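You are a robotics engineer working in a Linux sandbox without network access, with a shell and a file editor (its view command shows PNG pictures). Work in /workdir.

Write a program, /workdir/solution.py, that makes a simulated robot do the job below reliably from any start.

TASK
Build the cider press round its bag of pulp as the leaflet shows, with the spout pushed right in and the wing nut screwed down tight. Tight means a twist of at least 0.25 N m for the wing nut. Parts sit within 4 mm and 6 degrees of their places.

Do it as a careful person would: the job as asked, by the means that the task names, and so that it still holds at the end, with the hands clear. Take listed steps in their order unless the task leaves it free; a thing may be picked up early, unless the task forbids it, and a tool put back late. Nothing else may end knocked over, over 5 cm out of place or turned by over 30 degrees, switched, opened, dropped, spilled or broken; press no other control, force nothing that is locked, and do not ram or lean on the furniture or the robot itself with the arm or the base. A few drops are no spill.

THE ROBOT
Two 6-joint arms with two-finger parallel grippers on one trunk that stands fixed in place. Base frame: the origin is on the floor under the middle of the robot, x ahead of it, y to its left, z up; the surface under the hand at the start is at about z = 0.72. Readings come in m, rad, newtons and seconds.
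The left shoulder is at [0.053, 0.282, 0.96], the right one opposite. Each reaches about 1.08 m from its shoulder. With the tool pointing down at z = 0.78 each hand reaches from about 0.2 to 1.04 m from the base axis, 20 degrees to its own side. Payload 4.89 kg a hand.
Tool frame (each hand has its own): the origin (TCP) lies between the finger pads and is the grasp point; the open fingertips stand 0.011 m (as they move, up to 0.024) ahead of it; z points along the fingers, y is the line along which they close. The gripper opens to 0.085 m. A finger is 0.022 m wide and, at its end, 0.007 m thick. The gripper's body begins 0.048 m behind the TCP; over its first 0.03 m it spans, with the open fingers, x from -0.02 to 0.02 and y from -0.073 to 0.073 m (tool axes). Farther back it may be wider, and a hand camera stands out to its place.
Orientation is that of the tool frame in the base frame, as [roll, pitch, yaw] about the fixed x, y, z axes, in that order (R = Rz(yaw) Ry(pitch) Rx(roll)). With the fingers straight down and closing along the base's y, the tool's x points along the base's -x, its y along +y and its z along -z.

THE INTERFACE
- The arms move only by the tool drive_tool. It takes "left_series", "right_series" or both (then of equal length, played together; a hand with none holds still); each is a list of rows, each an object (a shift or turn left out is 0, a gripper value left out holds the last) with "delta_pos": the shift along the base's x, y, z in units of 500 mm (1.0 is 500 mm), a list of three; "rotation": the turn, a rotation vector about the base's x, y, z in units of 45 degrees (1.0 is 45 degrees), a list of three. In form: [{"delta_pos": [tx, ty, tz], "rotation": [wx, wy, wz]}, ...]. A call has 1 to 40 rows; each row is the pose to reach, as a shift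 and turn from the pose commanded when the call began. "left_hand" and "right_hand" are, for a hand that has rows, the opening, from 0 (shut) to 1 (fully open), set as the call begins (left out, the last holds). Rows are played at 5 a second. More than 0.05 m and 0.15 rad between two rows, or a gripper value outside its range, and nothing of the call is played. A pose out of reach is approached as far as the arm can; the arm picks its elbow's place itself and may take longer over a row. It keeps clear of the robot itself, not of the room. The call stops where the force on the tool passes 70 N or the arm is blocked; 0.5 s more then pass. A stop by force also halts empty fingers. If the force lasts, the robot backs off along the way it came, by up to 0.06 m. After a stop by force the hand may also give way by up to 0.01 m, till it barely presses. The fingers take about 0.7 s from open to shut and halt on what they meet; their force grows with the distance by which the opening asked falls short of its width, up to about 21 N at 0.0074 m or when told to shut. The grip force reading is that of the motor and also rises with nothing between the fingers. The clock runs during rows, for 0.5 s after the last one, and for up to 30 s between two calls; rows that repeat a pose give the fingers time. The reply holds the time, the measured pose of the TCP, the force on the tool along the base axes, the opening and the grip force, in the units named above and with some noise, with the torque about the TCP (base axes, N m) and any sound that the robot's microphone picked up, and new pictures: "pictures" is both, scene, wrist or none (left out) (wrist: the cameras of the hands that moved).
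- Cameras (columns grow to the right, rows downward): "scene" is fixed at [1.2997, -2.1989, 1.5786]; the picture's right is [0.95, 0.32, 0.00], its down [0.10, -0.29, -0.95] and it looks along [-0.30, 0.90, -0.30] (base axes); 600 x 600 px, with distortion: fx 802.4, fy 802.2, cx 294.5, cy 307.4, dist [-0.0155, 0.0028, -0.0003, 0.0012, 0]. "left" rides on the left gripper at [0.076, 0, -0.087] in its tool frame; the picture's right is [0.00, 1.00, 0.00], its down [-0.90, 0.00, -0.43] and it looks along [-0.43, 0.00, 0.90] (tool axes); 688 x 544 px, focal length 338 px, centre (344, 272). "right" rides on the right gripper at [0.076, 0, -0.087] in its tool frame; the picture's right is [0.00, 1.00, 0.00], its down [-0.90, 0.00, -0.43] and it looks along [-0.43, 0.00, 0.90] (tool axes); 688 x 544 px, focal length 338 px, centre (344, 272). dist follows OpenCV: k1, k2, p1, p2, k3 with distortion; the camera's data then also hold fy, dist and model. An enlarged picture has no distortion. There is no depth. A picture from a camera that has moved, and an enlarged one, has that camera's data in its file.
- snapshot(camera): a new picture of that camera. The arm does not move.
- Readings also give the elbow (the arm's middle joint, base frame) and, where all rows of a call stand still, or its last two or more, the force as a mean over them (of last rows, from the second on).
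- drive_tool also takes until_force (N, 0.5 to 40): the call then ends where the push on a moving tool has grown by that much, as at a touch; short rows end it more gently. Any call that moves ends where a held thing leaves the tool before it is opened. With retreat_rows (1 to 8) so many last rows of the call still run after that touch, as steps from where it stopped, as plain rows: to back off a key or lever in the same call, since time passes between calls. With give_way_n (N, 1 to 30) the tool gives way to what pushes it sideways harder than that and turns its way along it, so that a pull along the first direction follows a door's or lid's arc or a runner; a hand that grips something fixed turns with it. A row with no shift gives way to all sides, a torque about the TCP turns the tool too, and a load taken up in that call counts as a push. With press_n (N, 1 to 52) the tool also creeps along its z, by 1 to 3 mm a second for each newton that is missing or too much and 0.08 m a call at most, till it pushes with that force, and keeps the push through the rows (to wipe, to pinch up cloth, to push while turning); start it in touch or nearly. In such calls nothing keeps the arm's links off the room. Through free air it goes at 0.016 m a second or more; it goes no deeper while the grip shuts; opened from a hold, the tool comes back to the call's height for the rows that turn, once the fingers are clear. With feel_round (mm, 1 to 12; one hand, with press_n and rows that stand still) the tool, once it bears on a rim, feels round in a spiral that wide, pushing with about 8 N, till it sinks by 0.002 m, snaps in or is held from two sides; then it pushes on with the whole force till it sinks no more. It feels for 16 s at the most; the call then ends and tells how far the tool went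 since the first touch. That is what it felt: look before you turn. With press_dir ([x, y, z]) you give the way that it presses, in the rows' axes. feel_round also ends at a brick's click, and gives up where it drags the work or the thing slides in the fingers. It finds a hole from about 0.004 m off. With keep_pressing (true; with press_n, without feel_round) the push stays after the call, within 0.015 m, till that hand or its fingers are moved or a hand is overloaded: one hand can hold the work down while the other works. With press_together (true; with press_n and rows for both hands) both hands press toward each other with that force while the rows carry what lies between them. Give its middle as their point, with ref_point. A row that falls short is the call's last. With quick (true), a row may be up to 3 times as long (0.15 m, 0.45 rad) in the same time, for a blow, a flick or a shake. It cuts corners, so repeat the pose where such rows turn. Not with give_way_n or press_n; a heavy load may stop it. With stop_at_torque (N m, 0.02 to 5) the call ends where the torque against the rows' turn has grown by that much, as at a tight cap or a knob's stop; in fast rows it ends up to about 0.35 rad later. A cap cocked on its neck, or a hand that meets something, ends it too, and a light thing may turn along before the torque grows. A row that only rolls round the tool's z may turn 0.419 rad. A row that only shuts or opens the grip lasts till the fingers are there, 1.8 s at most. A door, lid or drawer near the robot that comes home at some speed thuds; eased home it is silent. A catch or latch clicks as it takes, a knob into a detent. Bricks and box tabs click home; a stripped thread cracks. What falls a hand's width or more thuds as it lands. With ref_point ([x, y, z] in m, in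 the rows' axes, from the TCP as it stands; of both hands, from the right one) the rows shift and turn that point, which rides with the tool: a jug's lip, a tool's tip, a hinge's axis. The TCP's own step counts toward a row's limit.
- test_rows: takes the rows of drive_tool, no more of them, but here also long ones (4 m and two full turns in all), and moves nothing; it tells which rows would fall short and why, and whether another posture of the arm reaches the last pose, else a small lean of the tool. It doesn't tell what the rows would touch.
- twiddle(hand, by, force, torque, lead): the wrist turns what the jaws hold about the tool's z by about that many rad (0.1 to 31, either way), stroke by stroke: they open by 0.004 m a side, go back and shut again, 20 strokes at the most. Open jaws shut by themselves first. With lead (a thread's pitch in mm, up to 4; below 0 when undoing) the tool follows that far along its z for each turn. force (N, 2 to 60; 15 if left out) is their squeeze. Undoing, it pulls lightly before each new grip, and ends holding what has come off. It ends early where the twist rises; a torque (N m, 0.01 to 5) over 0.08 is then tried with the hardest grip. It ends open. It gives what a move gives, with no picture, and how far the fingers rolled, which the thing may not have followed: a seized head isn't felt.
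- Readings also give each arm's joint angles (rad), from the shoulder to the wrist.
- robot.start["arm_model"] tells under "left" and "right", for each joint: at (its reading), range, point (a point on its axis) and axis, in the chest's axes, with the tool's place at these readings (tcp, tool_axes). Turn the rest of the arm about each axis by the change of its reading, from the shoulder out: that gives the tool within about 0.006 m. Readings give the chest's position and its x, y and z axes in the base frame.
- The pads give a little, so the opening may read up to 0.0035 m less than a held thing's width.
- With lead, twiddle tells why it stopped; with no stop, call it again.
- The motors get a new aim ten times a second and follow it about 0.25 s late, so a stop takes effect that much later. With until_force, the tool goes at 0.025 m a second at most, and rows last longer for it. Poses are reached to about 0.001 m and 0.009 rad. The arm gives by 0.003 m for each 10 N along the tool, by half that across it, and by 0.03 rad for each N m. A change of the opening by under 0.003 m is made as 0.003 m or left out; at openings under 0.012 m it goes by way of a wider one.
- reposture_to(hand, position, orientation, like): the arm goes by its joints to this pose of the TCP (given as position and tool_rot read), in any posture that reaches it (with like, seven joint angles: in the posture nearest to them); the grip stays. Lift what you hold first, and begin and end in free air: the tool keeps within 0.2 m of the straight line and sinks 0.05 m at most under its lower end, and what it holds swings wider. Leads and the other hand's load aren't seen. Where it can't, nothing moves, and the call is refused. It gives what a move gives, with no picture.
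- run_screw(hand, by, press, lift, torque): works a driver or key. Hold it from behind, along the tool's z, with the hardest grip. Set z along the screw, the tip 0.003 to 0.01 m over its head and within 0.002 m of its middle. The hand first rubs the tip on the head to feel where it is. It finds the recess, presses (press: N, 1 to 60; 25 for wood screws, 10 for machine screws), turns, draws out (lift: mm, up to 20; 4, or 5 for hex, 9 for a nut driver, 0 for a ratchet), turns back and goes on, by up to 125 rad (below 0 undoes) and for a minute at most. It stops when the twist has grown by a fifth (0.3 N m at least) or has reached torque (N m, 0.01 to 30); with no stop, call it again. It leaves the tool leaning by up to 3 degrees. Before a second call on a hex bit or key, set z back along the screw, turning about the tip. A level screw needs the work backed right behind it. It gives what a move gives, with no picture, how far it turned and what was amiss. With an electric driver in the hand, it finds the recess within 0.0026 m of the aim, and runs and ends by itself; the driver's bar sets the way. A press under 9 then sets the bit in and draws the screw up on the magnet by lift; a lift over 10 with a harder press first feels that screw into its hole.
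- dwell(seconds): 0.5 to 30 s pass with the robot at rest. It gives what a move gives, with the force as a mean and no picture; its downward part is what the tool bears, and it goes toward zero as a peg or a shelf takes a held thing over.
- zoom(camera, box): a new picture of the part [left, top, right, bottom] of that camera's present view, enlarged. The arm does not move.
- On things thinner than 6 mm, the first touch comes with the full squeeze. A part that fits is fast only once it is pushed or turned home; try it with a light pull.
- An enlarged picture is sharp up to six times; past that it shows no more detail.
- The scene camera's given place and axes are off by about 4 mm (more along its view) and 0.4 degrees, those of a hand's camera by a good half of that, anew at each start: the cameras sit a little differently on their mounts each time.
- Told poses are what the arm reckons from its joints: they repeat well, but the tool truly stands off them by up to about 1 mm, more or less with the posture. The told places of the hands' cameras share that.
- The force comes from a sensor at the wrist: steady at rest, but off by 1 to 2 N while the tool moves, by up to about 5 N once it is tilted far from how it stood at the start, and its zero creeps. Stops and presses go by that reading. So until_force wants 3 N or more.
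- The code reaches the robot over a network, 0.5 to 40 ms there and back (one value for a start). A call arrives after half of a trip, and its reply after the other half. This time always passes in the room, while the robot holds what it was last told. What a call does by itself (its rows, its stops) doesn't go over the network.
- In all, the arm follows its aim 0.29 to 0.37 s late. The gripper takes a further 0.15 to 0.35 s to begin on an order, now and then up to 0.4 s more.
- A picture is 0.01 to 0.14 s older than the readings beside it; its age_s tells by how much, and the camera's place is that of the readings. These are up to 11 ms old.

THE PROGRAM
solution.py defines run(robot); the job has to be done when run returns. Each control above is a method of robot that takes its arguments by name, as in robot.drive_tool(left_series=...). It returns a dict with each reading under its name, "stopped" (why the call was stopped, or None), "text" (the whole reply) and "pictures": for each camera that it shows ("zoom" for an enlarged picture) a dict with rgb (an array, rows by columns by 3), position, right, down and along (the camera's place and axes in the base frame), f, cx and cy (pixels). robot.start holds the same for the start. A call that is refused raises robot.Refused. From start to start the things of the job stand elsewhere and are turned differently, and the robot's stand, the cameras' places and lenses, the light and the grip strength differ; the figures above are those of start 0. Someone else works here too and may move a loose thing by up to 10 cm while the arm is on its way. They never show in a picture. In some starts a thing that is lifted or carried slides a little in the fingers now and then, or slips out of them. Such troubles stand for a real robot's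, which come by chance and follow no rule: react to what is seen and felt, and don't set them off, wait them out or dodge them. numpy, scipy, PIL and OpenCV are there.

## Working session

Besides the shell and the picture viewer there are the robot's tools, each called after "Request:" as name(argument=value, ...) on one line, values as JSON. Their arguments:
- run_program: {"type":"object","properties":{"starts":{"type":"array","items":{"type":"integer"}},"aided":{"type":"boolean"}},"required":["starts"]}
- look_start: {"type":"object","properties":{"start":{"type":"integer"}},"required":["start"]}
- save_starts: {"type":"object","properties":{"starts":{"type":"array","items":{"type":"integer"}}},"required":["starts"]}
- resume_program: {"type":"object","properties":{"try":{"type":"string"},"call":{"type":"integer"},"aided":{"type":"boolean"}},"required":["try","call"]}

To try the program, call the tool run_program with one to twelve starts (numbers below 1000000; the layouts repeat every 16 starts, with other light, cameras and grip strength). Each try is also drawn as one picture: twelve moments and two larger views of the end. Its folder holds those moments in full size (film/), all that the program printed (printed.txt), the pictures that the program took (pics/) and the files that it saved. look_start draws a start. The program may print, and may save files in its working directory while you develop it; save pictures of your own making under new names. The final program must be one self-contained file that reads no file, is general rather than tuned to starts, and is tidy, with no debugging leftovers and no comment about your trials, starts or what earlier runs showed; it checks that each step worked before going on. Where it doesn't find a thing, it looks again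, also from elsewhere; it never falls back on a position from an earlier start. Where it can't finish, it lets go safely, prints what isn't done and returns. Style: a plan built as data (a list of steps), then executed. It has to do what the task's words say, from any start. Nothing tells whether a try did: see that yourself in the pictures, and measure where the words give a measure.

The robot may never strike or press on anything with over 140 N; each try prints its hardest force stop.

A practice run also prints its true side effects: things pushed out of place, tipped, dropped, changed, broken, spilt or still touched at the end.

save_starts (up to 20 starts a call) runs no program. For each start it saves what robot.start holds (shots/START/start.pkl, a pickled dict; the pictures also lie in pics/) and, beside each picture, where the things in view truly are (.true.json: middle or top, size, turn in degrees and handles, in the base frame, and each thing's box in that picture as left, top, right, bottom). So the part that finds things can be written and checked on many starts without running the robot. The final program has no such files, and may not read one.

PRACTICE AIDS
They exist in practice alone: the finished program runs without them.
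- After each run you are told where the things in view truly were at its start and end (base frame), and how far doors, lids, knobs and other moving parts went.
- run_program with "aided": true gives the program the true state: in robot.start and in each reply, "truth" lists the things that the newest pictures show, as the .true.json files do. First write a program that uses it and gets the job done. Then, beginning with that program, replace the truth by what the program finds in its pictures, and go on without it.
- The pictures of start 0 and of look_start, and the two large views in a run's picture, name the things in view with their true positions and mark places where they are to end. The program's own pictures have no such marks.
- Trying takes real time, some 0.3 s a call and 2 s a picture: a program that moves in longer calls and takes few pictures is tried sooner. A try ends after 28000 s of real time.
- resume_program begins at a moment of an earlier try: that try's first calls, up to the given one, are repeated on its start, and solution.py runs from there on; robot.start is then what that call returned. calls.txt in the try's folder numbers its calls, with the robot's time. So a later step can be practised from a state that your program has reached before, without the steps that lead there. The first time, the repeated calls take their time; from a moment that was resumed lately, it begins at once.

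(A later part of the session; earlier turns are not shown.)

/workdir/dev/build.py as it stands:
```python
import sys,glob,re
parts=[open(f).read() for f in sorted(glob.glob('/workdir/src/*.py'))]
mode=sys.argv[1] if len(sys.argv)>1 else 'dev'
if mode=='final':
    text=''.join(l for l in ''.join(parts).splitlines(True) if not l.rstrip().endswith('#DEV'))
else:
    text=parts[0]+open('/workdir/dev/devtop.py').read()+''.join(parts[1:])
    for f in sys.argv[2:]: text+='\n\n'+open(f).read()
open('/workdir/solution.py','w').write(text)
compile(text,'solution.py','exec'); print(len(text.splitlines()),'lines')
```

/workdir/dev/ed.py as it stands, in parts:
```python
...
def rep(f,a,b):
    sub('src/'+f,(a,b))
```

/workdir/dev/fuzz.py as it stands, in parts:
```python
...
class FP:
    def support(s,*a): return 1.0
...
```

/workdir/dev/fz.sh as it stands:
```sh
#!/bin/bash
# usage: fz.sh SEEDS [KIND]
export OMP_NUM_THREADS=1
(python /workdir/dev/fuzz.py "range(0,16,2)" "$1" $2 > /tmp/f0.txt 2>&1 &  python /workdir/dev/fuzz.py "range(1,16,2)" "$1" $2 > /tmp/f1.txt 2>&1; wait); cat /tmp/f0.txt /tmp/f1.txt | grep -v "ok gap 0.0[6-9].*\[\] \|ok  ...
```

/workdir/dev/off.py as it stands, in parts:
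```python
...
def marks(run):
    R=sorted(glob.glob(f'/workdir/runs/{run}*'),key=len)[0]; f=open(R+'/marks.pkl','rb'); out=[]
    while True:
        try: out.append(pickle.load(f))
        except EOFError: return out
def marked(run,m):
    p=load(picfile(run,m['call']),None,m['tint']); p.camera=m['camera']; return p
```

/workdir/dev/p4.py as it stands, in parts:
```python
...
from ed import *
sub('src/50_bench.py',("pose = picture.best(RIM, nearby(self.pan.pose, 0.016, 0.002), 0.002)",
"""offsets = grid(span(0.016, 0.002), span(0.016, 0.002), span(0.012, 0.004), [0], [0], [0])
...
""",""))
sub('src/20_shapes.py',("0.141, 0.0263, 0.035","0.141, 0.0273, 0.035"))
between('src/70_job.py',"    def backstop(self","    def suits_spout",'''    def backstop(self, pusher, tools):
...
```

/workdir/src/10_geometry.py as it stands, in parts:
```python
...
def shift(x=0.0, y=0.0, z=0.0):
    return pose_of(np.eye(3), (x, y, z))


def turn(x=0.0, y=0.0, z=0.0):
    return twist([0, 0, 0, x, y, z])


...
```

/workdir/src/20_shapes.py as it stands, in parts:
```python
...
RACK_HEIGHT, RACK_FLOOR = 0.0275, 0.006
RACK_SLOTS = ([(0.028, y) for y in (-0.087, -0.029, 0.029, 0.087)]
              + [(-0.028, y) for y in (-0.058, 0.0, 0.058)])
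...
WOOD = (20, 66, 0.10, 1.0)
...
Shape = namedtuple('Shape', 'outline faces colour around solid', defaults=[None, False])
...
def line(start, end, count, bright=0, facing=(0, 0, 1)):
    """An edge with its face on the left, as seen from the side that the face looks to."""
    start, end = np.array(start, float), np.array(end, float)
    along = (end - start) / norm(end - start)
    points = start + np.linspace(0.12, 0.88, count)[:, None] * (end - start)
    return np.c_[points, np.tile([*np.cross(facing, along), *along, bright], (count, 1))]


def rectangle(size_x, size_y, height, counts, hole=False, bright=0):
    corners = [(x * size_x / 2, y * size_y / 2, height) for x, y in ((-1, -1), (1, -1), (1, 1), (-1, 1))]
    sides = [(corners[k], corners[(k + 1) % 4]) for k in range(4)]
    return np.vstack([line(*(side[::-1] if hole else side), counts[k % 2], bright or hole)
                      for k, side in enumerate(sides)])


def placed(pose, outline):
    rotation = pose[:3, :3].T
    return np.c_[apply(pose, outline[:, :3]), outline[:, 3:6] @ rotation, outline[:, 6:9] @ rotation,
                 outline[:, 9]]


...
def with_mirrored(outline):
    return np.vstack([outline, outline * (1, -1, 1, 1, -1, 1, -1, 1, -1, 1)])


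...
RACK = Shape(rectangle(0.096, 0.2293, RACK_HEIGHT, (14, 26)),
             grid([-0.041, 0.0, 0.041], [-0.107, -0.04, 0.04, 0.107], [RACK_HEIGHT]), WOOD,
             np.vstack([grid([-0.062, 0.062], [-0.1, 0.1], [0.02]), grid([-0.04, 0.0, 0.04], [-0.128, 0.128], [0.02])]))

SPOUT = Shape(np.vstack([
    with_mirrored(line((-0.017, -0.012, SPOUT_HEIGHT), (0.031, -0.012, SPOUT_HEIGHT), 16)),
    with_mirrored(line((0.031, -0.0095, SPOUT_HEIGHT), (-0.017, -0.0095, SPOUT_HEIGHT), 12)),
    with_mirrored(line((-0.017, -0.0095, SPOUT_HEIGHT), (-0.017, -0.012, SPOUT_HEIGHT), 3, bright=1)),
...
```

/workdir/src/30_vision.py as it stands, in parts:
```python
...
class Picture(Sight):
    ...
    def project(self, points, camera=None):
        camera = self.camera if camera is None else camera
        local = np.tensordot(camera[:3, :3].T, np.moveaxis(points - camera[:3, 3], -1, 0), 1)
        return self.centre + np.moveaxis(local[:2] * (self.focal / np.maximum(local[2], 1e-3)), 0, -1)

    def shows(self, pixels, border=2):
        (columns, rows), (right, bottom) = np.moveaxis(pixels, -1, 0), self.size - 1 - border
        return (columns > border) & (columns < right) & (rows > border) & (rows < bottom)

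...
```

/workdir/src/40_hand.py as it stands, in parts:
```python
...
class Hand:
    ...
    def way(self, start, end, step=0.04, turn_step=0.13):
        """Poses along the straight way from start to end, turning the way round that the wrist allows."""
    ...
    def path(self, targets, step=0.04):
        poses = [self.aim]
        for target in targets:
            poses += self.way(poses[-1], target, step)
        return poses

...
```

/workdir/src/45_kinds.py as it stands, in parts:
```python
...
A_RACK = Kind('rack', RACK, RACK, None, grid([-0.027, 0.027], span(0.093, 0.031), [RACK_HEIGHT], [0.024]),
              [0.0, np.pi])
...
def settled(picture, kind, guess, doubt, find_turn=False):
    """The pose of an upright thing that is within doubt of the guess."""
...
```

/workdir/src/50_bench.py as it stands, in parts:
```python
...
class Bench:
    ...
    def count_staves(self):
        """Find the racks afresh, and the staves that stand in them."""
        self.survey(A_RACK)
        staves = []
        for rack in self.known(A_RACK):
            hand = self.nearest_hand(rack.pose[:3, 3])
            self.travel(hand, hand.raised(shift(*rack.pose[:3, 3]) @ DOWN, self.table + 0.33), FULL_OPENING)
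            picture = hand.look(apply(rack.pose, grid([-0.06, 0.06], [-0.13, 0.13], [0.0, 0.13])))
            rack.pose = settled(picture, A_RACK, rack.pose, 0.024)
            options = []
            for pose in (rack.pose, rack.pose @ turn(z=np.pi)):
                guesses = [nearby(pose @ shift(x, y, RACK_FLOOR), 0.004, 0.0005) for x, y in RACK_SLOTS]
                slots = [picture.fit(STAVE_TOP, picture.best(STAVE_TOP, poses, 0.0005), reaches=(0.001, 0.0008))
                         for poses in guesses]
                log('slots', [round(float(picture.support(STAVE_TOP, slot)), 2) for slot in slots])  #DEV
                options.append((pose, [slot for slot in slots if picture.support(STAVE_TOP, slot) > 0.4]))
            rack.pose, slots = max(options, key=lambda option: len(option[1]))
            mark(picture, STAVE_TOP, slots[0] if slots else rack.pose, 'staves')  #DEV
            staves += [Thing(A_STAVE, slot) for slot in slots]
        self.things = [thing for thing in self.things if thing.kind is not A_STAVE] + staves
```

View /workdir/runs/028_start23/film.png

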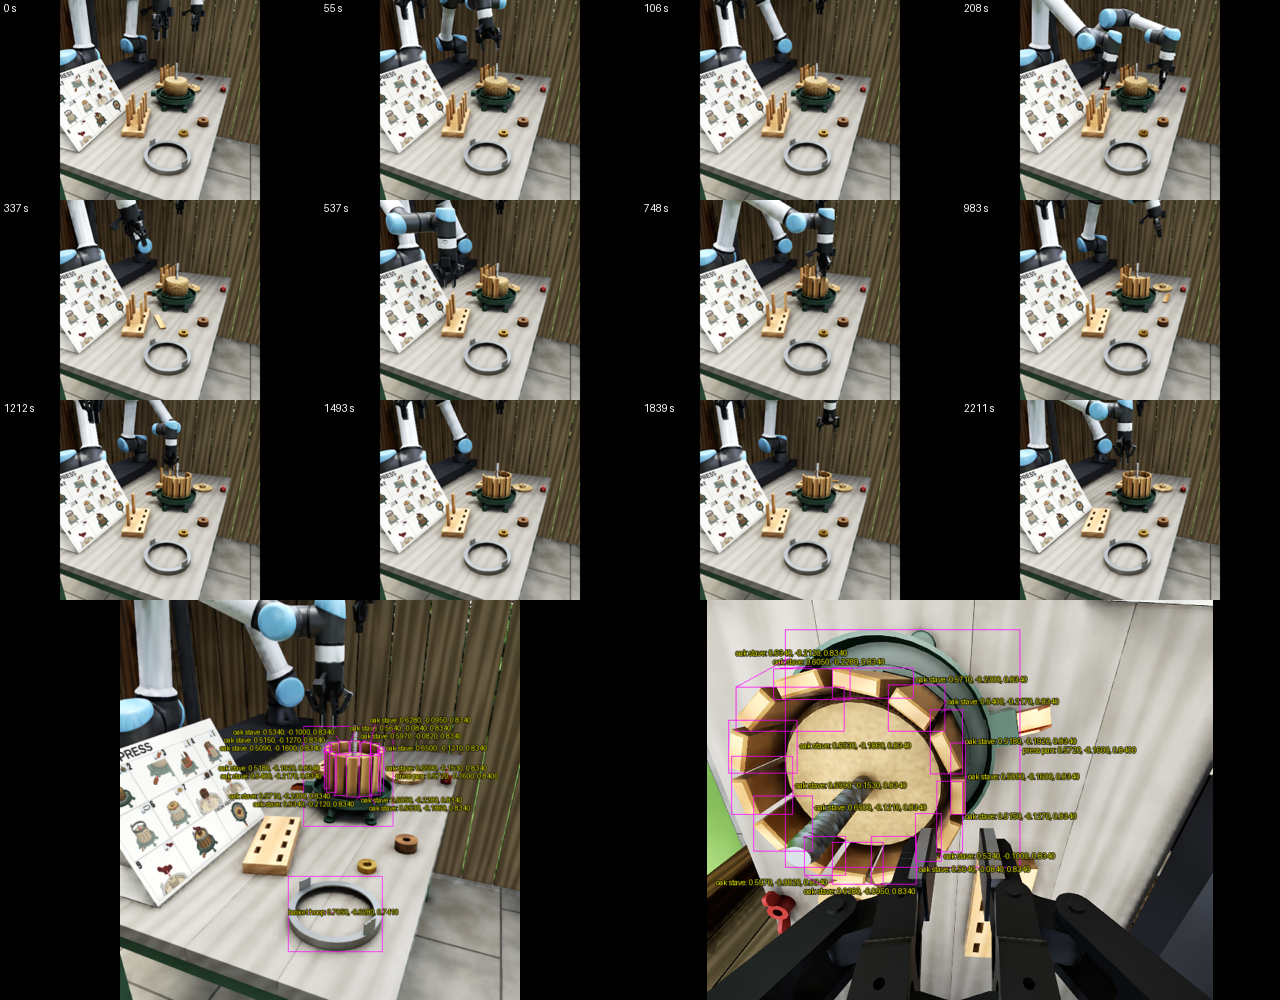

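```bash
cd /workdir && ls runs/028_start23 | head -20; cat dev/sum.py; awk -F'[][]' '$2>=690 && $2<=925' runs/028_start23/log.txt 2>/dev/null | grep -E "lower|slots|NOTE" | cut -c1-200 | head -60
```

```text
calls.txt
film
film.png
log.txt
m111_close_stave.jpg
m117_held_stave.jpg
m118_pan.jpg
m124_set_stave.jpg
m126_close_stave.jpg
m137_view.jpg
m138_set_stave.jpg
m141_rack.jpg
m142_rack.jpg
m143_rack.jpg
m144_rack.jpg
m148_rack.jpg
m151_staves.jpg
m154_staves.jpg
m172_fallen.jpg
m187_rack.jpg
import sys,glob,re
for a in sys.argv[1:]:
  for R in sorted(glob.glob(f'/workdir/runs/{a}*')):
    step=''; print('##',R.split('/')[-1])
    L=open(R+'/log.txt').read().split('\n')
    for i,l in enumerate(L):
        if '] ==' in l: step=l.split('== ')[1]
        if re.search('SETBACK|FAILED|ALL DONE|CRASH|NOTE',l): print('  ',l[:170],'|',step)
        if 'CRASH' in l: print('\n'.join(x[:150] for x in L[-7:]))
[696] NOTE fallen stave 0.9175 [0.5496, 0.1593, 0.7233] [-0.9998, 0.0187, -0.0016] [0.0015, -0.0055, -1.0]
[696] NOTE pick left 0.027 0.0 0.5252 1.0472 [-0.0232, 0.0, 0.1214]
[703] NOTE rest 0.0 [450.5, 84.5, 725.4, 0.0, 0.0, -33.1]
[708] lower stave [-0.4, 0.0, 23.0, 1.8, 0.2, 2.7] [-1.5, -0.5, 0.8]
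[712] lower stave [-0.1, 0.8, 23.2, 1.8, 0.2, 2.7] [-1.1, -0.5, 0.8]
[716] lower stave [-0.3, -0.4, 23.2, -6.8, -2.8, 1.8] [-1.0, -0.8, -0.1]
[720] lower stave [-0.3, 0.1, 23.1, 1.8, 0.2, 3.7] [-1.0, -0.8, -0.1]
[724] lower stave [-0.5, 0.1, 23.1, 0.8, 0.2, 0.9] [-0.9, -0.6, 0.9]
[725] NOTE rest 1.5708 [496.0, 280.0, 724.1, 0.0, 1570.8, 0.0]
[746] slots [0.0, 0.0, 0.0, 0.0, 0.98, 0.27, 0.98]
[746] slots [0.12, 0.16, 0.16, 0.11, 0.0, 0.0, 0.0]
[749] slots [0.02, 0.07, 0.11, 0.05, 0.0, 0.0, 0.0]
[749] slots [0.0, 0.0, 0.0, 0.32, 0.11, 0.12, 0.09]
[766] NOTE fallen stave 0.9062 [0.5591, 0.2789, 0.7239] [1.0, 0.005, 0.0009] [0.001, -0.007, -1.0]
[766] NOTE pick left 0.027 0.0 0.5227 1.0472 [-0.0232, 0.0, 0.1214]
[772] NOTE rest 0.0 [450.5, 84.6, 725.4, 0.0, 0.0, -33.3]
[776] lower stave [0.4, -0.4, 22.0, -1.8, -1.8, 0.6] [-1.1, -0.8, 0.3]
[780] lower stave [0.1, -0.0, 22.0, -1.8, -1.8, 0.6] [-0.8, -0.4, 0.4]
[784] lower stave [-0.3, -1.0, 21.9, -2.8, -1.8, 0.9] [-1.3, -0.3, 0.3]
[788] lower stave [-0.4, 0.5, 22.0, 6.3, 1.2, 0.6] [-1.7, 0.0, 0.8]
[792] lower stave [0.2, -0.3, 22.0, -2.8, -1.8, 0.9] [-1.3, -0.6, 0.5]
[793] NOTE rest 1.5708 [496.0, 280.0, 724.1, 0.0, 1570.8, 0.0]
[813] slots [0.12, 0.11, 0.18, 0.12, 0.0, 0.0, 0.0]
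[813] slots [0.0, 0.0, 0.0, 0.0, 1.0, 0.27, 0.96]
[816] slots [0.04, 0.11, 0.14, 0.04, 0.0, 0.0, 0.0]
[816] slots [0.0, 0.0, 0.0, 0.3, 0.11, 0.2, 0.11]
[833] NOTE fallen stave 0.9267 [0.5598, 0.2801, 0.7234] [0.9999, -0.0144, 0.0006] [0.0007, 0.0068, -1.0]
[833] NOTE pick right 0.027 0.0 0.5242 1.0472 [-0.0232, 0.0, 0.1214]
[841] NOTE rest 0.0 [394.0, 57.4, 725.4, 0.0, 0.0, -33.5]
[846] lower stave [0.0, -0.1, 23.1, 3.3, -4.8, -3.3] [-2.2, -1.6, 0.3]
[850] lower stave [0.5, 0.4, 22.9, 3.8, -3.8, -1.5] [-2.7, 0.0, 0.6]
[854] lower stave [-0.4, 0.8, 23.1, 3.3, -3.8, 5.7] [-2.6, -1.3, -0.2]
[858] lower stave [0.4, 0.3, 23.0, 3.8, -3.8, -3.5] [-2.5, -1.3, 0.1]
[862] lower stave [0.4, 0.2, 22.9, 3.3, -3.8, -4.3] [-1.6, -1.4, -0.1]
[863] NOTE rest 1.5708 [380.0, -144.0, 724.1, -1209.2, 1209.2, 1209.2]
[880] slots [0.0, 0.0, 0.0, 0.0, 1.0, 0.34, 0.98]
[880] slots [0.14, 0.12, 0.2, 0.11, 0.0, 0.0, 0.0]
[883] slots [0.0, 0.0, 0.0, 0.0, 0.11, 0.14, 0.09]
[883] slots [0.05, 0.12, 0.09, 0.02, 0.0, 0.0, 0.0]
[901] NOTE fallen stave 0.9411 [0.3808, -0.0813, 0.7239] [0.005, -1.0, 0.0036] [-0.0088, 0.0036, 1.0]
[901] NOTE pick left 0.027 0.0 0.5201 1.0472 [0.0232, 0.0, 0.1214]
[909] NOTE rest 0.0 [455.4, 229.7, 725.4, -0.0, 0.0, -33.3]
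[913] lower stave [0.1, -1.0, 1.4, -3.3, 1.8, -2.6] [-0.3, 2.9, -0.8]
```

```bash
cd /workdir && ls runs/028_start23 | grep -v "^m" ; ls runs/028_start23/pics | tail -5; ls runs/028_start23/pics | wc -l; ls runs/028_start23 | grep staves; cat dev/devtop.py; cat dev/gl.py | head -40; cat dev/show.py; cat dev/ed.py
```

```text
calls.txt
film
film.png
log.txt
pics
printed.txt
solution.py
states.pkl
steps.txt
trace.txt
views163.pkl
views172.pkl
views285.pkl
views294.pkl
views401.pkl
views410.pkl
views447.pkl
views456.pkl
views575.pkl
views586.pkl
views687.pkl
views696.pkl
views757.pkl
views766.pkl
views824.pkl
views833.pkl
views892.pkl
views901.pkl
992_zoom.png
995_zoom.json
995_zoom.png
998_zoom.json
998_zoom.png
562
m151_staves.jpg
m154_staves.jpg
m197_staves.jpg
m200_staves.jpg
m273_staves.jpg
m276_staves.jpg
m324_staves.jpg
m327_staves.jpg
m389_staves.jpg
m392_staves.jpg
m436_staves.jpg
m439_staves.jpg
m483_staves.jpg
m486_staves.jpg
m563_staves.jpg
m566_staves.jpg
m611_staves.jpg
m614_staves.jpg
m675_staves.jpg
m678_staves.jpg
m746_staves.jpg
m749_staves.jpg
m813_staves.jpg
m816_staves.jpg
m880_staves.jpg
m883_staves.jpg
m929_staves.jpg
m932_staves.jpg
import pickle, os, time, traceback
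CANDS = []
LOG = open('log.txt', 'a')
CALLS = [0]
def log(*a):
    print(f'[{CALLS[0]}]', *[np.round(x, 4).tolist() if isinstance(x, (np.ndarray, float, np.floating)) else x for x in a], file=LOG, flush=True)
def six(p, o=np.eye(4)):
    return np.round(difference(inv(o) @ p, np.eye(4)) * 1000, 1)
def trace(hand, options):
    r = hand.reading
    extra = [l for l in r['text'].split('\n') if not l.startswith(('left_', 'right_', 'chest', 'time_s', 'left joints', 'right joints', 'stopped in'))]
    print(f'[{CALLS[0]}]', 't', r['time_s'], hand.side, r[hand.side + '_position'], r[hand.side + '_tool_rot'], 'w', hand.width, 'F', hand.force.tolist(), 'M', hand.moment.tolist(), options, r['stopped'], extra, file=open('trace.txt', 'a'))
def mark(picture, shape, pose, tag):
    im = np.clip(picture.image, 0, 255).astype(np.uint8)
    for u in picture.project(apply(pose, shape.outline[:, :3])):
        if abs(u).max() < 2000: cv2.circle(im, (int(u[0] * 16), int(u[1] * 16)), 14, (255, 0, 255), -1, cv2.LINE_AA, 4)
    pickle.dump(dict(call=picture.call, tag=tag, camera=picture.camera, tint=picture.tint, pose=pose), open('marks.pkl', 'ab'))
    cv2.imwrite(f'm{CALLS[0]:03d}_{tag.replace(" ", "_")}.jpg', im[:, :, ::-1])
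def dump(job, kind, place, views, pose):
    if views is None: return
    log('cands', ' '.join('%.2f/%.2f' % c[:2] for c in CANDS)); CANDS.clear()
    pickle.dump(dict(kind=kind.name, at=place, pose=pose, views=[(p.call, p.camera, p.tint) for p in views.pictures], table=job.table,
        things=[(t.kind.name, t.pose) for t in job.things], built=[(t.kind.name, t.pose) for t in job.built]), open(f'views{CALLS[0]}.pkl', 'wb'))
    if place is None:
        ims = []
        for p in views.pictures:
            im = np.clip(p.image, 0, 255).astype(np.uint8)
            for u in p.project(apply(pose, kind.solid.outline[p.facing(kind.solid, pose), :3])):
                if abs(u).max() < 2000: cv2.circle(im, (int(u[0] * 16), int(u[1] * 16)), 30, (255, 0, 255), -1, cv2.LINE_AA, 4)
            ims.append(cv2.resize(im, (344, 272), interpolation=cv2.INTER_AREA))
        cv2.imwrite(f'm{CALLS[0]:03d}_fallen.jpg', np.vstack([np.hstack((ims + ims)[k:k + 2]) for k in (0, 2)])[:, :, ::-1])
class Counted:
    def __init__(s, robot): s.__dict__['r'] = robot; s.__dict__['start'] = robot.start; s.__dict__['Refused'] = robot.Refused
    def __getattr__(s, n):
        f = getattr(s.r, n)
        def g(**k):
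            CALLS[0] += 1
            r = f(**k)
            if r.get('truth'): s.__dict__['truth'] = r['truth']
            return r
        return g


# regression of the checks under other exposure: gl.py RUN TARGET_MEDIAN [tint factor]
import sys; sys.path.insert(0,'/workdir/dev')
from off import *
import collections
def log(*a): pass
import off; off.log=log
run=sys.argv[1]; target=float(sys.argv[2]); tf=float(sys.argv[3]) if len(sys.argv)>3 else 1
st=pickle.load(open('/workdir/dev/starts/%s.pkl'%run.split('start')[1],'rb'))
rgb=st['pictures']['right']['rgb']; gain=target/np.median(rgb[:280].reshape(-1,3).mean(1)) if target else 1
K={k.name:k for k in vars(off).values() if isinstance(k,Kind)}
res=collections.defaultdict(list); rng=np.random.default_rng(0); cnt=collections.Counter()
for m in marks(run):
    tag=m['tag']; cnt[tag]+=1
    if tag in('pan','close stave','set stave','held stave') and cnt[tag]%3: continue
    if tag=='nut' and cnt[tag]%3: continue
    f=picfile(run,m['call']); d=json.load(open(f[:-4]+'.json')); raw=cv2.imread(f)[:,:,::-1].copy()
    def pic(g,t):
        d['rgb']=np.clip(raw*g,0,255).astype(np.uint8); p=Picture(d,m['tint']*(t**0.5,1,t**-0.5)); p.camera=m['camera']; return p
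    p=pic(gain,tf); pose=m['pose']; guess=pose@shift(*rng.normal(size=2)*0.001); w=tag.split(' ',1)
    if tag in K and tag!='leaflet' and not (tag=='pan' and cnt[tag]>1):
        k=K[tag]
        if likeness(pic(1,1),k,pose)<0.33: continue
        q=settled(p,k,guess,0.004,True); s=likeness(p,k,q); tag='spot '+tag
    elif w[0] in('close','set'):
        k=K[w[1]]; q=settled(p,k,guess,0.004); s=p.support(k.outer,q,0.0006)
    elif w[0]=='held':
        k=K[w[1]]; sh=k.held or k.shape; q=p.fit(sh,pose); s=p.support(sh,q,0.0006)
    elif tag in('pan','view'): q=p.fit(PAN,guess); s=p.support(RIM,q)
    elif tag=='socket': q=pose; s=p.support(THE_PAN.marks,q)
    elif tag=='spout in': q=pose; s=p.support(SPOUT_END,q,0.0006)
    elif tag=='nut': q=p.fit(NUT,guess); s=p.support(NUT,q)
    elif tag=='leaflet': q=pose; s=p.support(LEAFLET,q,0.003)
    else: continue
    res[tag].append((s,norm((q-pose)[:3,3])*1000))
print(run,'gain %.2f'%gain,' | '.join('%s %.2f%s'%(t,min(x[0] for x in v),' E%.1f'%max(x[1] for x in v) if max(x[1] for x in v)>0.5 else '') for t,v in res.items()))
import sys,glob,cv2,numpy as np
run,n,sc=sys.argv[1],int(sys.argv[2]),float(sys.argv[3])
R=sorted(glob.glob(f'/workdir/runs/{run}*'),key=len)[0]
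fs=[f for p in sys.argv[4:] for f in sorted(glob.glob(f'{R}/{p}'))]
ims=[cv2.resize(cv2.imread(f),(688,544)) for f in fs]
for i,f in zip(ims,fs): cv2.putText(i,f.split('/')[-1][:-4],(8,30),0,1,(0,255,255),2)
while len(ims)%n: ims.append(ims[0]*0)
W=np.vstack([np.hstack(ims[i:i+n]) for i in range(0,len(ims),n)])
cv2.imwrite('/workdir/pics/m1.png',cv2.resize(W,None,fx=sc,fy=sc,interpolation=cv2.INTER_AREA)); print(len(fs),W.shape)
def sub(f,*pairs):
    f='/workdir/'+f
    s=open(f).read()
    for a,b in pairs:
        assert a in s,(f,a)
        s=s.replace(a,b)
    open(f,'w').write(s)
def between(f,a,b,new):
    f='/workdir/'+f
    s=open(f).read(); i=s.index(a); j=s.index(b,i) if b else len(s)
    open(f,'w').write(s[:i]+new+s[j:])
def rep(f,a,b):
    sub('src/'+f,(a,b))
```

```bash
cd /workdir && python dev/show.py 028 2 0.8 'm74[69]_staves.jpg' 'm93[2]_staves.jpg' 'm563_staves.jpg'; cat dev/off.py; ls runs/028_start23/pics | grep -E "^(63[0-9]|64[0-9]|74[0-9])_" | head -20; ls runs/028_start23/marks.pkl
```

```text
4 (1088, 1376, 3)
import pickle,glob,time,os,json,sys
CALLS=[0]
exec(''.join(open(f).read() for f in sorted(glob.glob('/workdir/src/[1-4]*.py'))))
np.set_printoptions(suppress=True,precision=3,linewidth=200)
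def six(p, o=np.eye(4)):
    return np.round(difference(inv(o) @ p, np.eye(4)) * 1000, 1)
def load(f,corr=None,tint=None):
    if f.endswith('.pkl'): d=pickle.load(open(f,'rb'))
    else:
        d=json.load(open(f[:-4]+'.json')); d['rgb']=cv2.imread(f)[:,:,::-1].copy()
    return Picture(d,np.ones(3) if tint is None else tint,np.eye(4) if corr is None else twist(np.array(corr)/1000))
def drawn(picture,shape,pose):
    im=np.clip(picture.image,0,255).astype(np.uint8)
    for u in picture.project(apply(pose,shape.outline[:,:3])):
        if abs(u).max()<2000: cv2.circle(im,(int(u[0]*16),int(u[1]*16)),16,(255,0,255),-1,cv2.LINE_AA,4)
    return im
def save(ims,n,sc=0.6,fn='/workdir/pics/m1.png'):
    ims=list(ims)
    while len(ims)%n: ims.append(ims[0]*0)
    W=np.vstack([np.hstack(ims[i:i+n]) for i in range(0,len(ims),n)])
    cv2.imwrite(fn,cv2.resize(W,None,fx=sc,fy=sc,interpolation=cv2.INTER_AREA)[:,:,::-1])
def picfile(run,call):
    R=sorted(glob.glob(f'/workdir/runs/{run}*'),key=len)[0]
    calls=[int(l.split()[0]) for l in open(R+'/calls.txt') if l.split()[-1] in('zoom','snapshot')]
    fs=[f for f in sorted(glob.glob(R+'/pics/*.png'),key=lambda f:int(os.path.basename(f).split('_')[0])) if not os.path.basename(f).startswith('000')]
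    return fs[calls.index(call)-len(calls)]
def marks(run):
    R=sorted(glob.glob(f'/workdir/runs/{run}*'),key=len)[0]; f=open(R+'/marks.pkl','rb'); out=[]
    while True:
        try: out.append(pickle.load(f))
        except EOFError: return out
def marked(run,m):
    p=load(picfile(run,m['call']),None,m['tint']); p.camera=m['camera']; return p
632_right.json
632_right.png
637_zoom.json
637_zoom.png
639_zoom.json
639_zoom.png
641_zoom.json
641_zoom.png
643_zoom.json
643_zoom.png
741_left.json
741_left.png
743_left.json
743_left.png
745_left.json
745_left.png
747_left.json
747_left.png
runs/028_start23/marks.pkl
```

View /workdir/pics/m1.png

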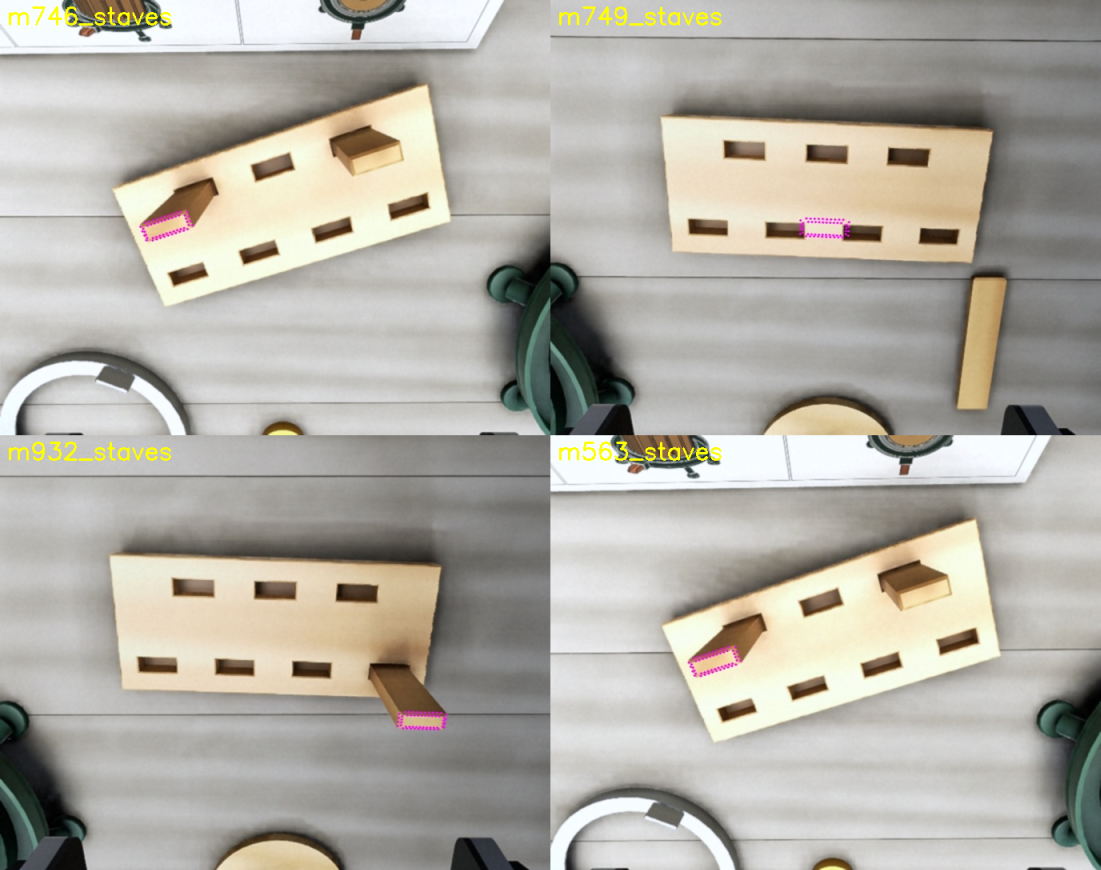

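```bash
cd /workdir && python - <<'E'
import sys; sys.path.insert(0,'dev')
from ed import *
rep('20_shapes.py','''
SPOUT = Shape(np.vstack([
    with_mirrored(line((-0.017, -0.012''','''SLOTS = Shape(np.vstack([placed(shift(x, y), rectangle(0.013, 0.030, RACK_HEIGHT, (3, 4), hole=True))
                         for x, y in RACK_SLOTS]), RACK.faces, WOOD)

SPOUT = Shape(np.vstack([
    with_mirrored(line((-0.017, -0.012''')
rep('50_bench.py','''rack.pose, slots = max(options, key=lambda option: len(option[1]))''','''rack.pose, slots = max(options, key=lambda way: len(way[1]) + picture.support(SLOTS, way[0], 0.001))''')
E
cat > /tmp/t.py <<'E'
import sys; sys.path.insert(0,'/workdir/dev')
from off import *
ms=marks('028'); racks=[m for m in ms if m['tag']=='rack']
for m in ms:
    if m['tag']!='staves': continue
    p=marked('028',m)
    best=None
    for r in [r for r in racks if r['call']<m['call']][-5:]:
        if not p.shows(p.project(r['pose'][None,:3,3]))[0]: continue
        q=settled(p,A_RACK,r['pose'],0.024); s=p.support(RACK,q,0.001)
        if best is None or s>best[0]: best=(s,q)
    s,q=best
    print(m['call'],round(s,2),[round(p.support(SLOTS,x,0.001),2) for x in (q,q@turn(z=np.pi))])
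E
python /tmp/t.py
```

```text
151 0.94 [np.float64(0.67), np.float64(0.06)]
154 0.84 [np.float64(0.13), np.float64(0.66)]
197 0.9 [np.float64(0.66), np.float64(0.07)]
200 0.74 [np.float64(0.12), np.float64(0.65)]
273 1.0 [np.float64(0.02), np.float64(0.78)]
276 0.72 [np.float64(0.07), np.float64(0.67)]Traceback (most recent call last):
  File "/tmp/t.py", line 12, in <module>
    s,q=best
    ^^^
TypeError: cannot unpack non-iterable NoneType object
```

```bash
cd /workdir && sed -i 's/\[-5:\]/[-40:]/' /tmp/t.py && python /tmp/t.py | sed 's/np.float64//g' | tail -12 | paste -sd' '; timeout 560 bash dev/fz.sh "[0]"; python dev/build.py dev dev/r2.py
```

```text
611 1.0 [(0.03), (0.77)] 614 0.86 [(0.04), (0.74)] 675 1.0 [(0.03), (0.72)] 678 0.89 [(0.0), (0.79)] 746 1.0 [(0.77), (0.03)] 749 0.85 [(0.72), (0.0)] 813 1.0 [(0.03), (0.79)] 816 0.89 [(0.0), (0.84)] 880 1.0 [(0.81), (0.03)] 883 0.86 [(0.0), (0.77)] 929 0.99 [(0.03), (0.79)] 932 0.89 [(0.8), (0.02)]
2 0 None None ok gap 0.111 [['NOTE room', 1.0158884331802807, 'left', [0.0, 0.0, 0.0, 0.0, 0.0, 150.0]]] 17s
4 0 None None ok gap 0.076 [['brace', -0.2, 0.89]] 15s
5 0 None None ok gap 0.089 [['relay', 'spout']] 17s
7 0 None None ok gap 0.075 [['relay', 'spout']] 24s
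15 0 None None ok gap 0.083 [['NOTE room', 0.9676958797651597, 'right', [0.0, 0.0, 0.0, 0.0, 0.0, -150.0]], ['relay', 'wing nut']] 16s
16
2269 lines
```

Request:
run_program(starts=[45,41,52,58])

```text
start 45: the program ran to its end; ended at 1096 s after 495 calls; force stops 0; side effects: none; picture: runs/029_start45/film.png
truly, at the start (base frame, m): press pan middle [0.688, -0.184, 0.84], turned 104.0 degrees; oak stave middle [0.624, -0.592, 0.79], turned 180.0 degrees; oak stave middle [0.625, -0.534, 0.79], turned 180.0 degrees; oak stave middle [0.625, -0.476, 0.79], turned 180.0 degrees; oak stave middle [0.625, -0.418, 0.79], turned 180.0 degrees; oak stave middle [0.568, -0.563, 0.79], turned 180.0 degrees; oak stave middle [0.569, -0.505, 0.79], turned 180.0 degrees; oak stave middle [0.569, -0.447, 0.79], turned 180.0 degrees; oak stave middle [0.569, 0.034, 0.79], turned 165.0 degrees; oak stave middle [0.584, 0.09, 0.79], turned 165.0 degrees; oak stave middle [0.599, 0.146, 0.79], turned 165.0 degrees; oak stave middle [0.614, 0.202, 0.79], turned 165.0 degrees; oak stave middle [0.522, 0.076, 0.79], turned 165.0 degrees; oak stave middle [0.537, 0.132, 0.79], turned 165.0 degrees; oak stave middle [0.553, 0.188, 0.79], turned 165.0 degrees; basket hoop middle [0.803, -0.55, 0.741], turned -160.0 degrees
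truly, at the end (base frame, m): press pan middle [0.682, -0.186, 0.84], turned 104.0 degrees; oak stave middle [0.686, -0.115, 0.834], turned 78.0 degrees; oak stave middle [0.602, -0.157, 0.834], turned 155.0 degrees; oak stave middle [0.595, -0.189, 0.834], turned 1.0 degrees; oak stave middle [0.602, -0.223, 0.834], turned -154.0 degrees; oak stave middle [0.623, -0.248, 0.834], turned 52.0 degrees; oak stave middle [0.654, -0.262, 0.834], turned 78.0 degrees; oak stave middle [0.688, -0.262, 0.834], turned 104.0 degrees; oak stave middle [0.652, -0.116, 0.834], turned 104.0 degrees; oak stave middle [0.737, -0.22, 0.834], turned 155.0 degrees; oak stave middle [0.737, -0.155, 0.834], turned -154.0 degrees; oak stave middle [0.622, -0.131, 0.834], turned 129.0 degrees; oak stave middle [0.718, -0.247, 0.834], turned 129.0 degrees; oak stave middle [0.715, -0.13, 0.834], turned 52.0 degrees; oak stave middle [0.745, -0.188, 0.834], turned 1.0 degrees; basket hoop middle [0.67, -0.188, 0.903], turned -76.0 degrees
ALL DONE

start 41: the program ran to its end; ended at 1106 s after 570 calls; force stops 0; side effects: none; picture: runs/029_start41/film.png
truly, at the start (base frame, m): press pan middle [0.481, -0.155, 0.84], turned -110.0 degrees; oak stave middle [0.494, -0.551, 0.79], turned 154.0 degrees; oak stave middle [0.52, -0.499, 0.79], turned 154.0 degrees; oak stave middle [0.545, -0.446, 0.79], turned 154.0 degrees; oak stave middle [0.57, -0.394, 0.79], turned 154.0 degrees; oak stave middle [0.457, -0.5, 0.79], turned 154.0 degrees; oak stave middle [0.482, -0.448, 0.79], turned 154.0 degrees; oak stave middle [0.507, -0.396, 0.79], turned 154.0 degrees; oak stave middle [0.514, 0.098, 0.79], turned -166.0 degrees; oak stave middle [0.5, 0.155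, 0.79], turned -166.0 degrees; oak stave middle [0.487, 0.211, 0.79], turned -166.0 degrees; oak stave middle [0.473, 0.267, 0.79], turned -166.0 degrees; oak stave middle [0.453, 0.113, 0.79], turned -166.0 degrees; oak stave middle [0.439, 0.17, 0.79], turned -166.0 degrees; oak stave middle [0.425, 0.226, 0.79], turned -166.0 degrees; basket hoop middle [0.725, -0.607, 0.741], turned -104.0 degrees
truly, at the end (base frame, m): press pan middle [0.487, -0.157, 0.84], turned -110.0 degrees; oak stave middle [0.428, -0.184, 0.834], turned -162.0 degrees; oak stave middle [0.445, -0.213, 0.834], turned 44.0 degrees; oak stave middle [0.506, -0.235, 0.834], turned 95.0 degrees; oak stave middle [0.537, -0.226, 0.834], turned 121.0 degrees; oak stave middle [0.473, -0.231, 0.834], turned -110.0 degrees; oak stave middle [0.562, -0.202, 0.834], turned 147.0 degrees; oak stave middle [0.525, -0.091, 0.834], turned 70.0 degrees; oak stave middle [0.57, -0.138, 0.834], turned 18.0 degrees; oak stave middle [0.492, -0.087, 0.834], turned 96.0 degrees; oak stave middle [0.46, -0.097, 0.834], turned -59.0 degrees; oak stave middle [0.424, -0.152, 0.834], turned -8.0 degrees; oak stave middle [0.573, -0.17, 0.834], turned 172.0 degrees; oak stave middle [0.553, -0.109, 0.834], turned 44.0 degrees; oak stave middle [0.436, -0.12, 0.834], turned -33.0 degrees; basket hoop middle [0.5, -0.16, 0.903], turned 70.0 degrees
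Setback while trying to push the spout into its socket: the spout slipped from the left hand.
Setback while trying to push the spout into its socket: the spout slipped from the left hand.
Setback while trying to put the hoop over the staves: the hoop did not come up with the fingers.
Setback while trying to slip the block on the spindle: the block slipped from the right hand.
Setback while trying to slip the block on the spindle: the pan cannot be made out.
Setback while trying to slip the block on the spindle: the pan cannot be made out.
Setback while trying to slip the block on the spindle: the pan cannot be made out.
Setback while trying to slip the block on the spindle: the pan cannot be made out.
FAILED slip the block on the spindle

start 52: the program ran to its end; ended at 1142 s after 519 calls; force stops 0; side effects: none; picture: runs/029_start52/film.png
truly, at the start (base frame, m): press pan middle [0.501, -0.172, 0.84], turned 107.0 degrees; oak stave middle [0.537, -0.591, 0.79], turned 167.0 degrees; oak stave middle [0.549, -0.534, 0.79], turned 167.0 degrees; oak stave middle [0.562, -0.477, 0.79], turned 167.0 degrees; oak stave middle [0.575, -0.421, 0.79], turned 167.0 degrees; oak stave middle [0.488, -0.55, 0.79], turned 167.0 degrees; oak stave middle [0.501, -0.493, 0.79], turned 167.0 degrees; oak stave middle [0.514, -0.437, 0.79], turned 167.0 degrees; oak stave middle [0.449, 0.059, 0.79], turned 158.0 degrees; oak stave middle [0.471, 0.113, 0.79], turned 158.0 degrees; oak stave middle [0.492, 0.167, 0.79], turned 158.0 degrees; oak stave middle [0.514, 0.221, 0.79], turned 158.0 degrees; oak stave middle [0.408, 0.107, 0.79], turned 158.0 degrees; oak stave middle [0.43, 0.161, 0.79], turned 158.0 degrees; oak stave middle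 [0.451, 0.215, 0.79], turned 158.0 degrees; basket hoop middle [0.749, -0.586, 0.741], turned -36.0 degrees
truly, at the end (base frame, m): press pan middle [0.493, -0.175, 0.84], turned 106.0 degrees; oak stave middle [0.532, -0.235, 0.834], turned -48.0 degrees; oak stave middle [0.469, -0.253, 0.834], turned -100.0 degrees; oak stave middle [0.503, -0.251, 0.834], turned -74.0 degrees; oak stave middle [0.551, -0.207, 0.834], turned 158.0 degrees; oak stave middle [0.438, -0.24, 0.834], turned -125.0 degrees; oak stave middle [0.416, -0.215, 0.834], turned -151.0 degrees; oak stave middle [0.407, -0.183, 0.834], turned -177.0 degrees; oak stave middle [0.547, -0.142, 0.834], turned 29.0 degrees; oak stave middle [0.493, -0.105, 0.834], turned 80.0 degrees; oak stave middle [0.431, -0.123, 0.834], turned -48.0 degrees; oak stave middle [0.461, -0.107, 0.834], turned 106.0 degrees; oak stave middle [0.524, -0.117, 0.834], turned 55.0 degrees; oak stave middle [0.556, -0.174, 0.834], turned -177.0 degrees; oak stave middle [0.412, -0.15, 0.834], turned -22.0 degrees; basket hoop middle [0.481, -0.178, 0.903], turned -73.0 degrees
ALL DONE

start 58: the program ran to its end; ended at 1195 s after 539 calls; force stops 0; side effects: none; picture: runs/029_start58/film.png
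truly, at the start (base frame, m): press pan middle [0.423, -0.08, 0.84], turned 92.0 degrees; oak stave middle [0.58, -0.422, 0.79], turned 179.0 degrees; oak stave middle [0.58, -0.364, 0.79], turned 179.0 degrees; oak stave middle [0.581, -0.306, 0.79], turned 179.0 degrees; oak stave middle [0.581, -0.248, 0.79], turned 179.0 degrees; oak stave middle [0.524, -0.392, 0.79], turned 179.0 degrees; oak stave middle [0.524, -0.334, 0.79], turned 179.0 degrees; oak stave middle [0.525, -0.276, 0.79], turned 179.0 degrees; oak stave middle [0.439, 0.176, 0.79], turned 148.0 degrees; oak stave middle [0.469, 0.225, 0.79], turned 148.0 degrees; oak stave middle [0.499, 0.275, 0.79], turned 148.0 degrees; oak stave middle [0.53, 0.324, 0.79], turned 148.0 degrees; oak stave middle [0.406, 0.23, 0.79], turned 148.0 degrees; oak stave middle [0.437, 0.279, 0.79], turned 148.0 degrees; oak stave middle [0.467, 0.329, 0.79], turned 148.0 degrees; basket hoop middle [0.756, -0.434, 0.741], turned -117.0 degrees
truly, at the end (base frame, m): press pan middle [0.415, -0.08, 0.84], turned 92.0 degrees; oak stave middle [0.437, -0.146, 0.834], turned -63.0 degrees; oak stave middle [0.463, -0.125, 0.834], turned -37.0 degrees; oak stave middle [0.475, -0.061, 0.834], turned 14.0 degrees; oak stave middle [0.476, -0.095, 0.834], turned -11.0 degrees; oak stave middle [0.345, -0.129, 0.834], turned -140.0 degrees; oak stave middle [0.372, -0.149, 0.834], turned 66.0 degrees; oak stave middle [0.405, -0.155, 0.834], turned 91.0 degrees; oak stave middle [0.4, -0.005, 0.834], turned -88.0 degrees; oak stave middle [0.369, -0.014, 0.834], turned 117.0 degrees; oak stave middle [0.343, -0.035, 0.834], turned -37.0 degrees; oak stave middle [0.434, -0.012, 0.834], turned -114.0 degrees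; oak stave middle [0.329, -0.066, 0.834], turned 169.0 degrees; oak stave middle [0.33, -0.099, 0.834], turned -165.0 degrees; oak stave middle [0.46, -0.032, 0.834], turned -140.0 degrees; basket hoop middle [0.404, -0.081, 0.903], turned -89.0 degrees
ALL DONE
```

```bash
cd /workdir && python dev/sum.py 029 | cut -c1-200; tail -32 runs/029_start41/log.txt | cut -c1-170; ls runs/029_start41 | grep -E "^m5[2-7]" | paste -sd' '
```

```text
## 029_start41
   [71] SETBACK the spout slipped from the left hand  | push the spout into its socket 366
   [87] SETBACK the spout slipped from the left hand  | push the spout into its socket 366
   [352] SETBACK the hoop did not come up with the fingers  | put the hoop over the staves 366
   [412] SETBACK the block slipped from the right hand  | slip the block on the spindle 366
   [451] SETBACK the pan cannot be made out  | slip the block on the spindle 366
   [489] SETBACK the pan cannot be made out  | slip the block on the spindle 366
   [528] SETBACK the pan cannot be made out  | slip the block on the spindle 366
   [568] SETBACK the pan cannot be made out  | slip the block on the spindle 366
   [568] FAILED slip the block on the spindle | slip the block on the spindle 366
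## 029_start45
   [495] ALL DONE | take the hands clear 387
## 029_start52
   [519] ALL DONE | take the hands clear 335
## 029_start58
   [539] ALL DONE | take the hands clear 382
[459] spot pan right 0.3592 0.0 0.0 0.0058 [499.2, -111.3, 719.8, -0.0, -0.0, -24.1]
[466] spot pan right 0.5214 0.5583 0.5 0.4017 [499.5, -161.0, 719.8, -0.0, -0.0, 2786.3]
[468] view pan right 0.425 [0.2, -0.1, 0.0, -0.0, 0.0, -0.6]
[477] spot pan right 0.5413 0.575 0.5 0.3988 [499.7, -160.7, 719.8, -0.0, -0.0, 2786.4]
[479] view pan right 0.1667 [-1.1, -4.0, -0.0, 0.0, -0.0, 31.5]
[482] spot pan right 0.4194 0.0 0.8333 0.2225 [499.9, -160.8, 719.8, 0.0, -0.0, -68.4]
[489] spot pan right 0.5468 0.575 0.5 0.4017 [499.7, -161.0, 719.8, -0.0, -0.0, 2786.3]
[489] SETBACK the pan cannot be made out 
[493] view pan right 0.425 [0.1, 0.1, 0.0, -0.0, 0.0, -0.7]
[496] spot pan right 0.5709 0.0 0.5833 0.237 [499.6, -160.8, 719.8, -0.0, 0.0, -0.3]
[503] spot pan right 0.5648 0.5833 0.5833 0.4133 [499.6, -161.1, 719.8, 0.0, 0.0, 2785.5]
[505] view pan right 0.4167 [0.5, 0.1, -0.0, -0.0, 0.0, 1.0]
[508] spot pan right 0.5654 0.0 0.5833 0.2312 [499.6, -160.8, 719.8, 0.0, -0.0, 0.1]
[509] spot pan right 0.3639 0.0 0.0833 0.0087 [498.5, -121.8, 719.8, 0.0, -0.0, 37.8]
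[516] spot pan right 0.5694 0.5833 0.5833 0.396 [499.6, -160.9, 719.8, 0.0, -0.0, 2785.9]
[518] view pan right 0.4167 [0.1, -0.1, -0.0, -0.0, 0.0, 0.2]
[521] spot pan right 0.5391 0.0 0.5833 0.2341 [499.8, -160.6, 719.8, 0.0, 0.0, 4.8]
[528] spot pan right 0.5392 0.575 0.5 0.3988 [500.0, -160.7, 719.8, 0.0, -0.0, 2786.2]
[528] SETBACK the pan cannot be made out 
[532] view pan right 0.425 [0.4, 0.4, 0.0, -0.0, 0.0, -0.9]
[535] spot pan right 0.577 0.0 0.5833 0.2254 [499.8, -161.1, 719.8, 0.0, 0.0, 15.0]
[542] spot pan right 0.5342 0.5833 0.6667 0.3988 [499.8, -160.8, 719.8, 0.0, -0.0, 2785.6]
[544] view pan right 0.1583 [-3.6, -2.0, -0.0, 0.0, -0.0, 16.3]
[547] spot pan right 0.5501 0.0 0.5833 0.2428 [499.8, -161.0, 719.8, 0.0, 0.0, -16.2]
[554] spot pan right 0.5358 0.55 0.5 0.396 [499.6, -161.0, 719.8, 0.0, -0.0, 2785.9]
[556] view pan right 0.1417 [-3.3, -2.3, 0.0, 0.0, -0.0, 17.2]
[559] spot pan right 0.546 0.0 0.6667 0.237 [499.5, -160.9, 719.8, 0.0, 0.0, -1.7]
[560] spot pan right 0.3913 0.0 0.0833 0.0087 [496.5, -117.4, 719.8, 0.0, -0.0, -2.6]
[567] spot pan right 0.5787 0.0 0.3333 0.0087 [538.8, -130.3, 719.8, 0.0, 0.0, -0.9]
[568] spot pan right 0.5694 0.575 0.8333 0.4046 [499.4, -160.7, 719.8, -0.0, -0.0, 2786.2]
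[568] SETBACK the pan cannot be made out 
[568] FAILED slip the block on the spindle
m521_pan.jpg m528_pan.jpg m532_view.jpg m535_pan.jpg m542_pan.jpg m544_view.jpg m547_pan.jpg m554_pan.jpg m556_view.jpg m559_pan.jpg m560_pan.jpg m567_pan.jpg m568_pan.jpg
```

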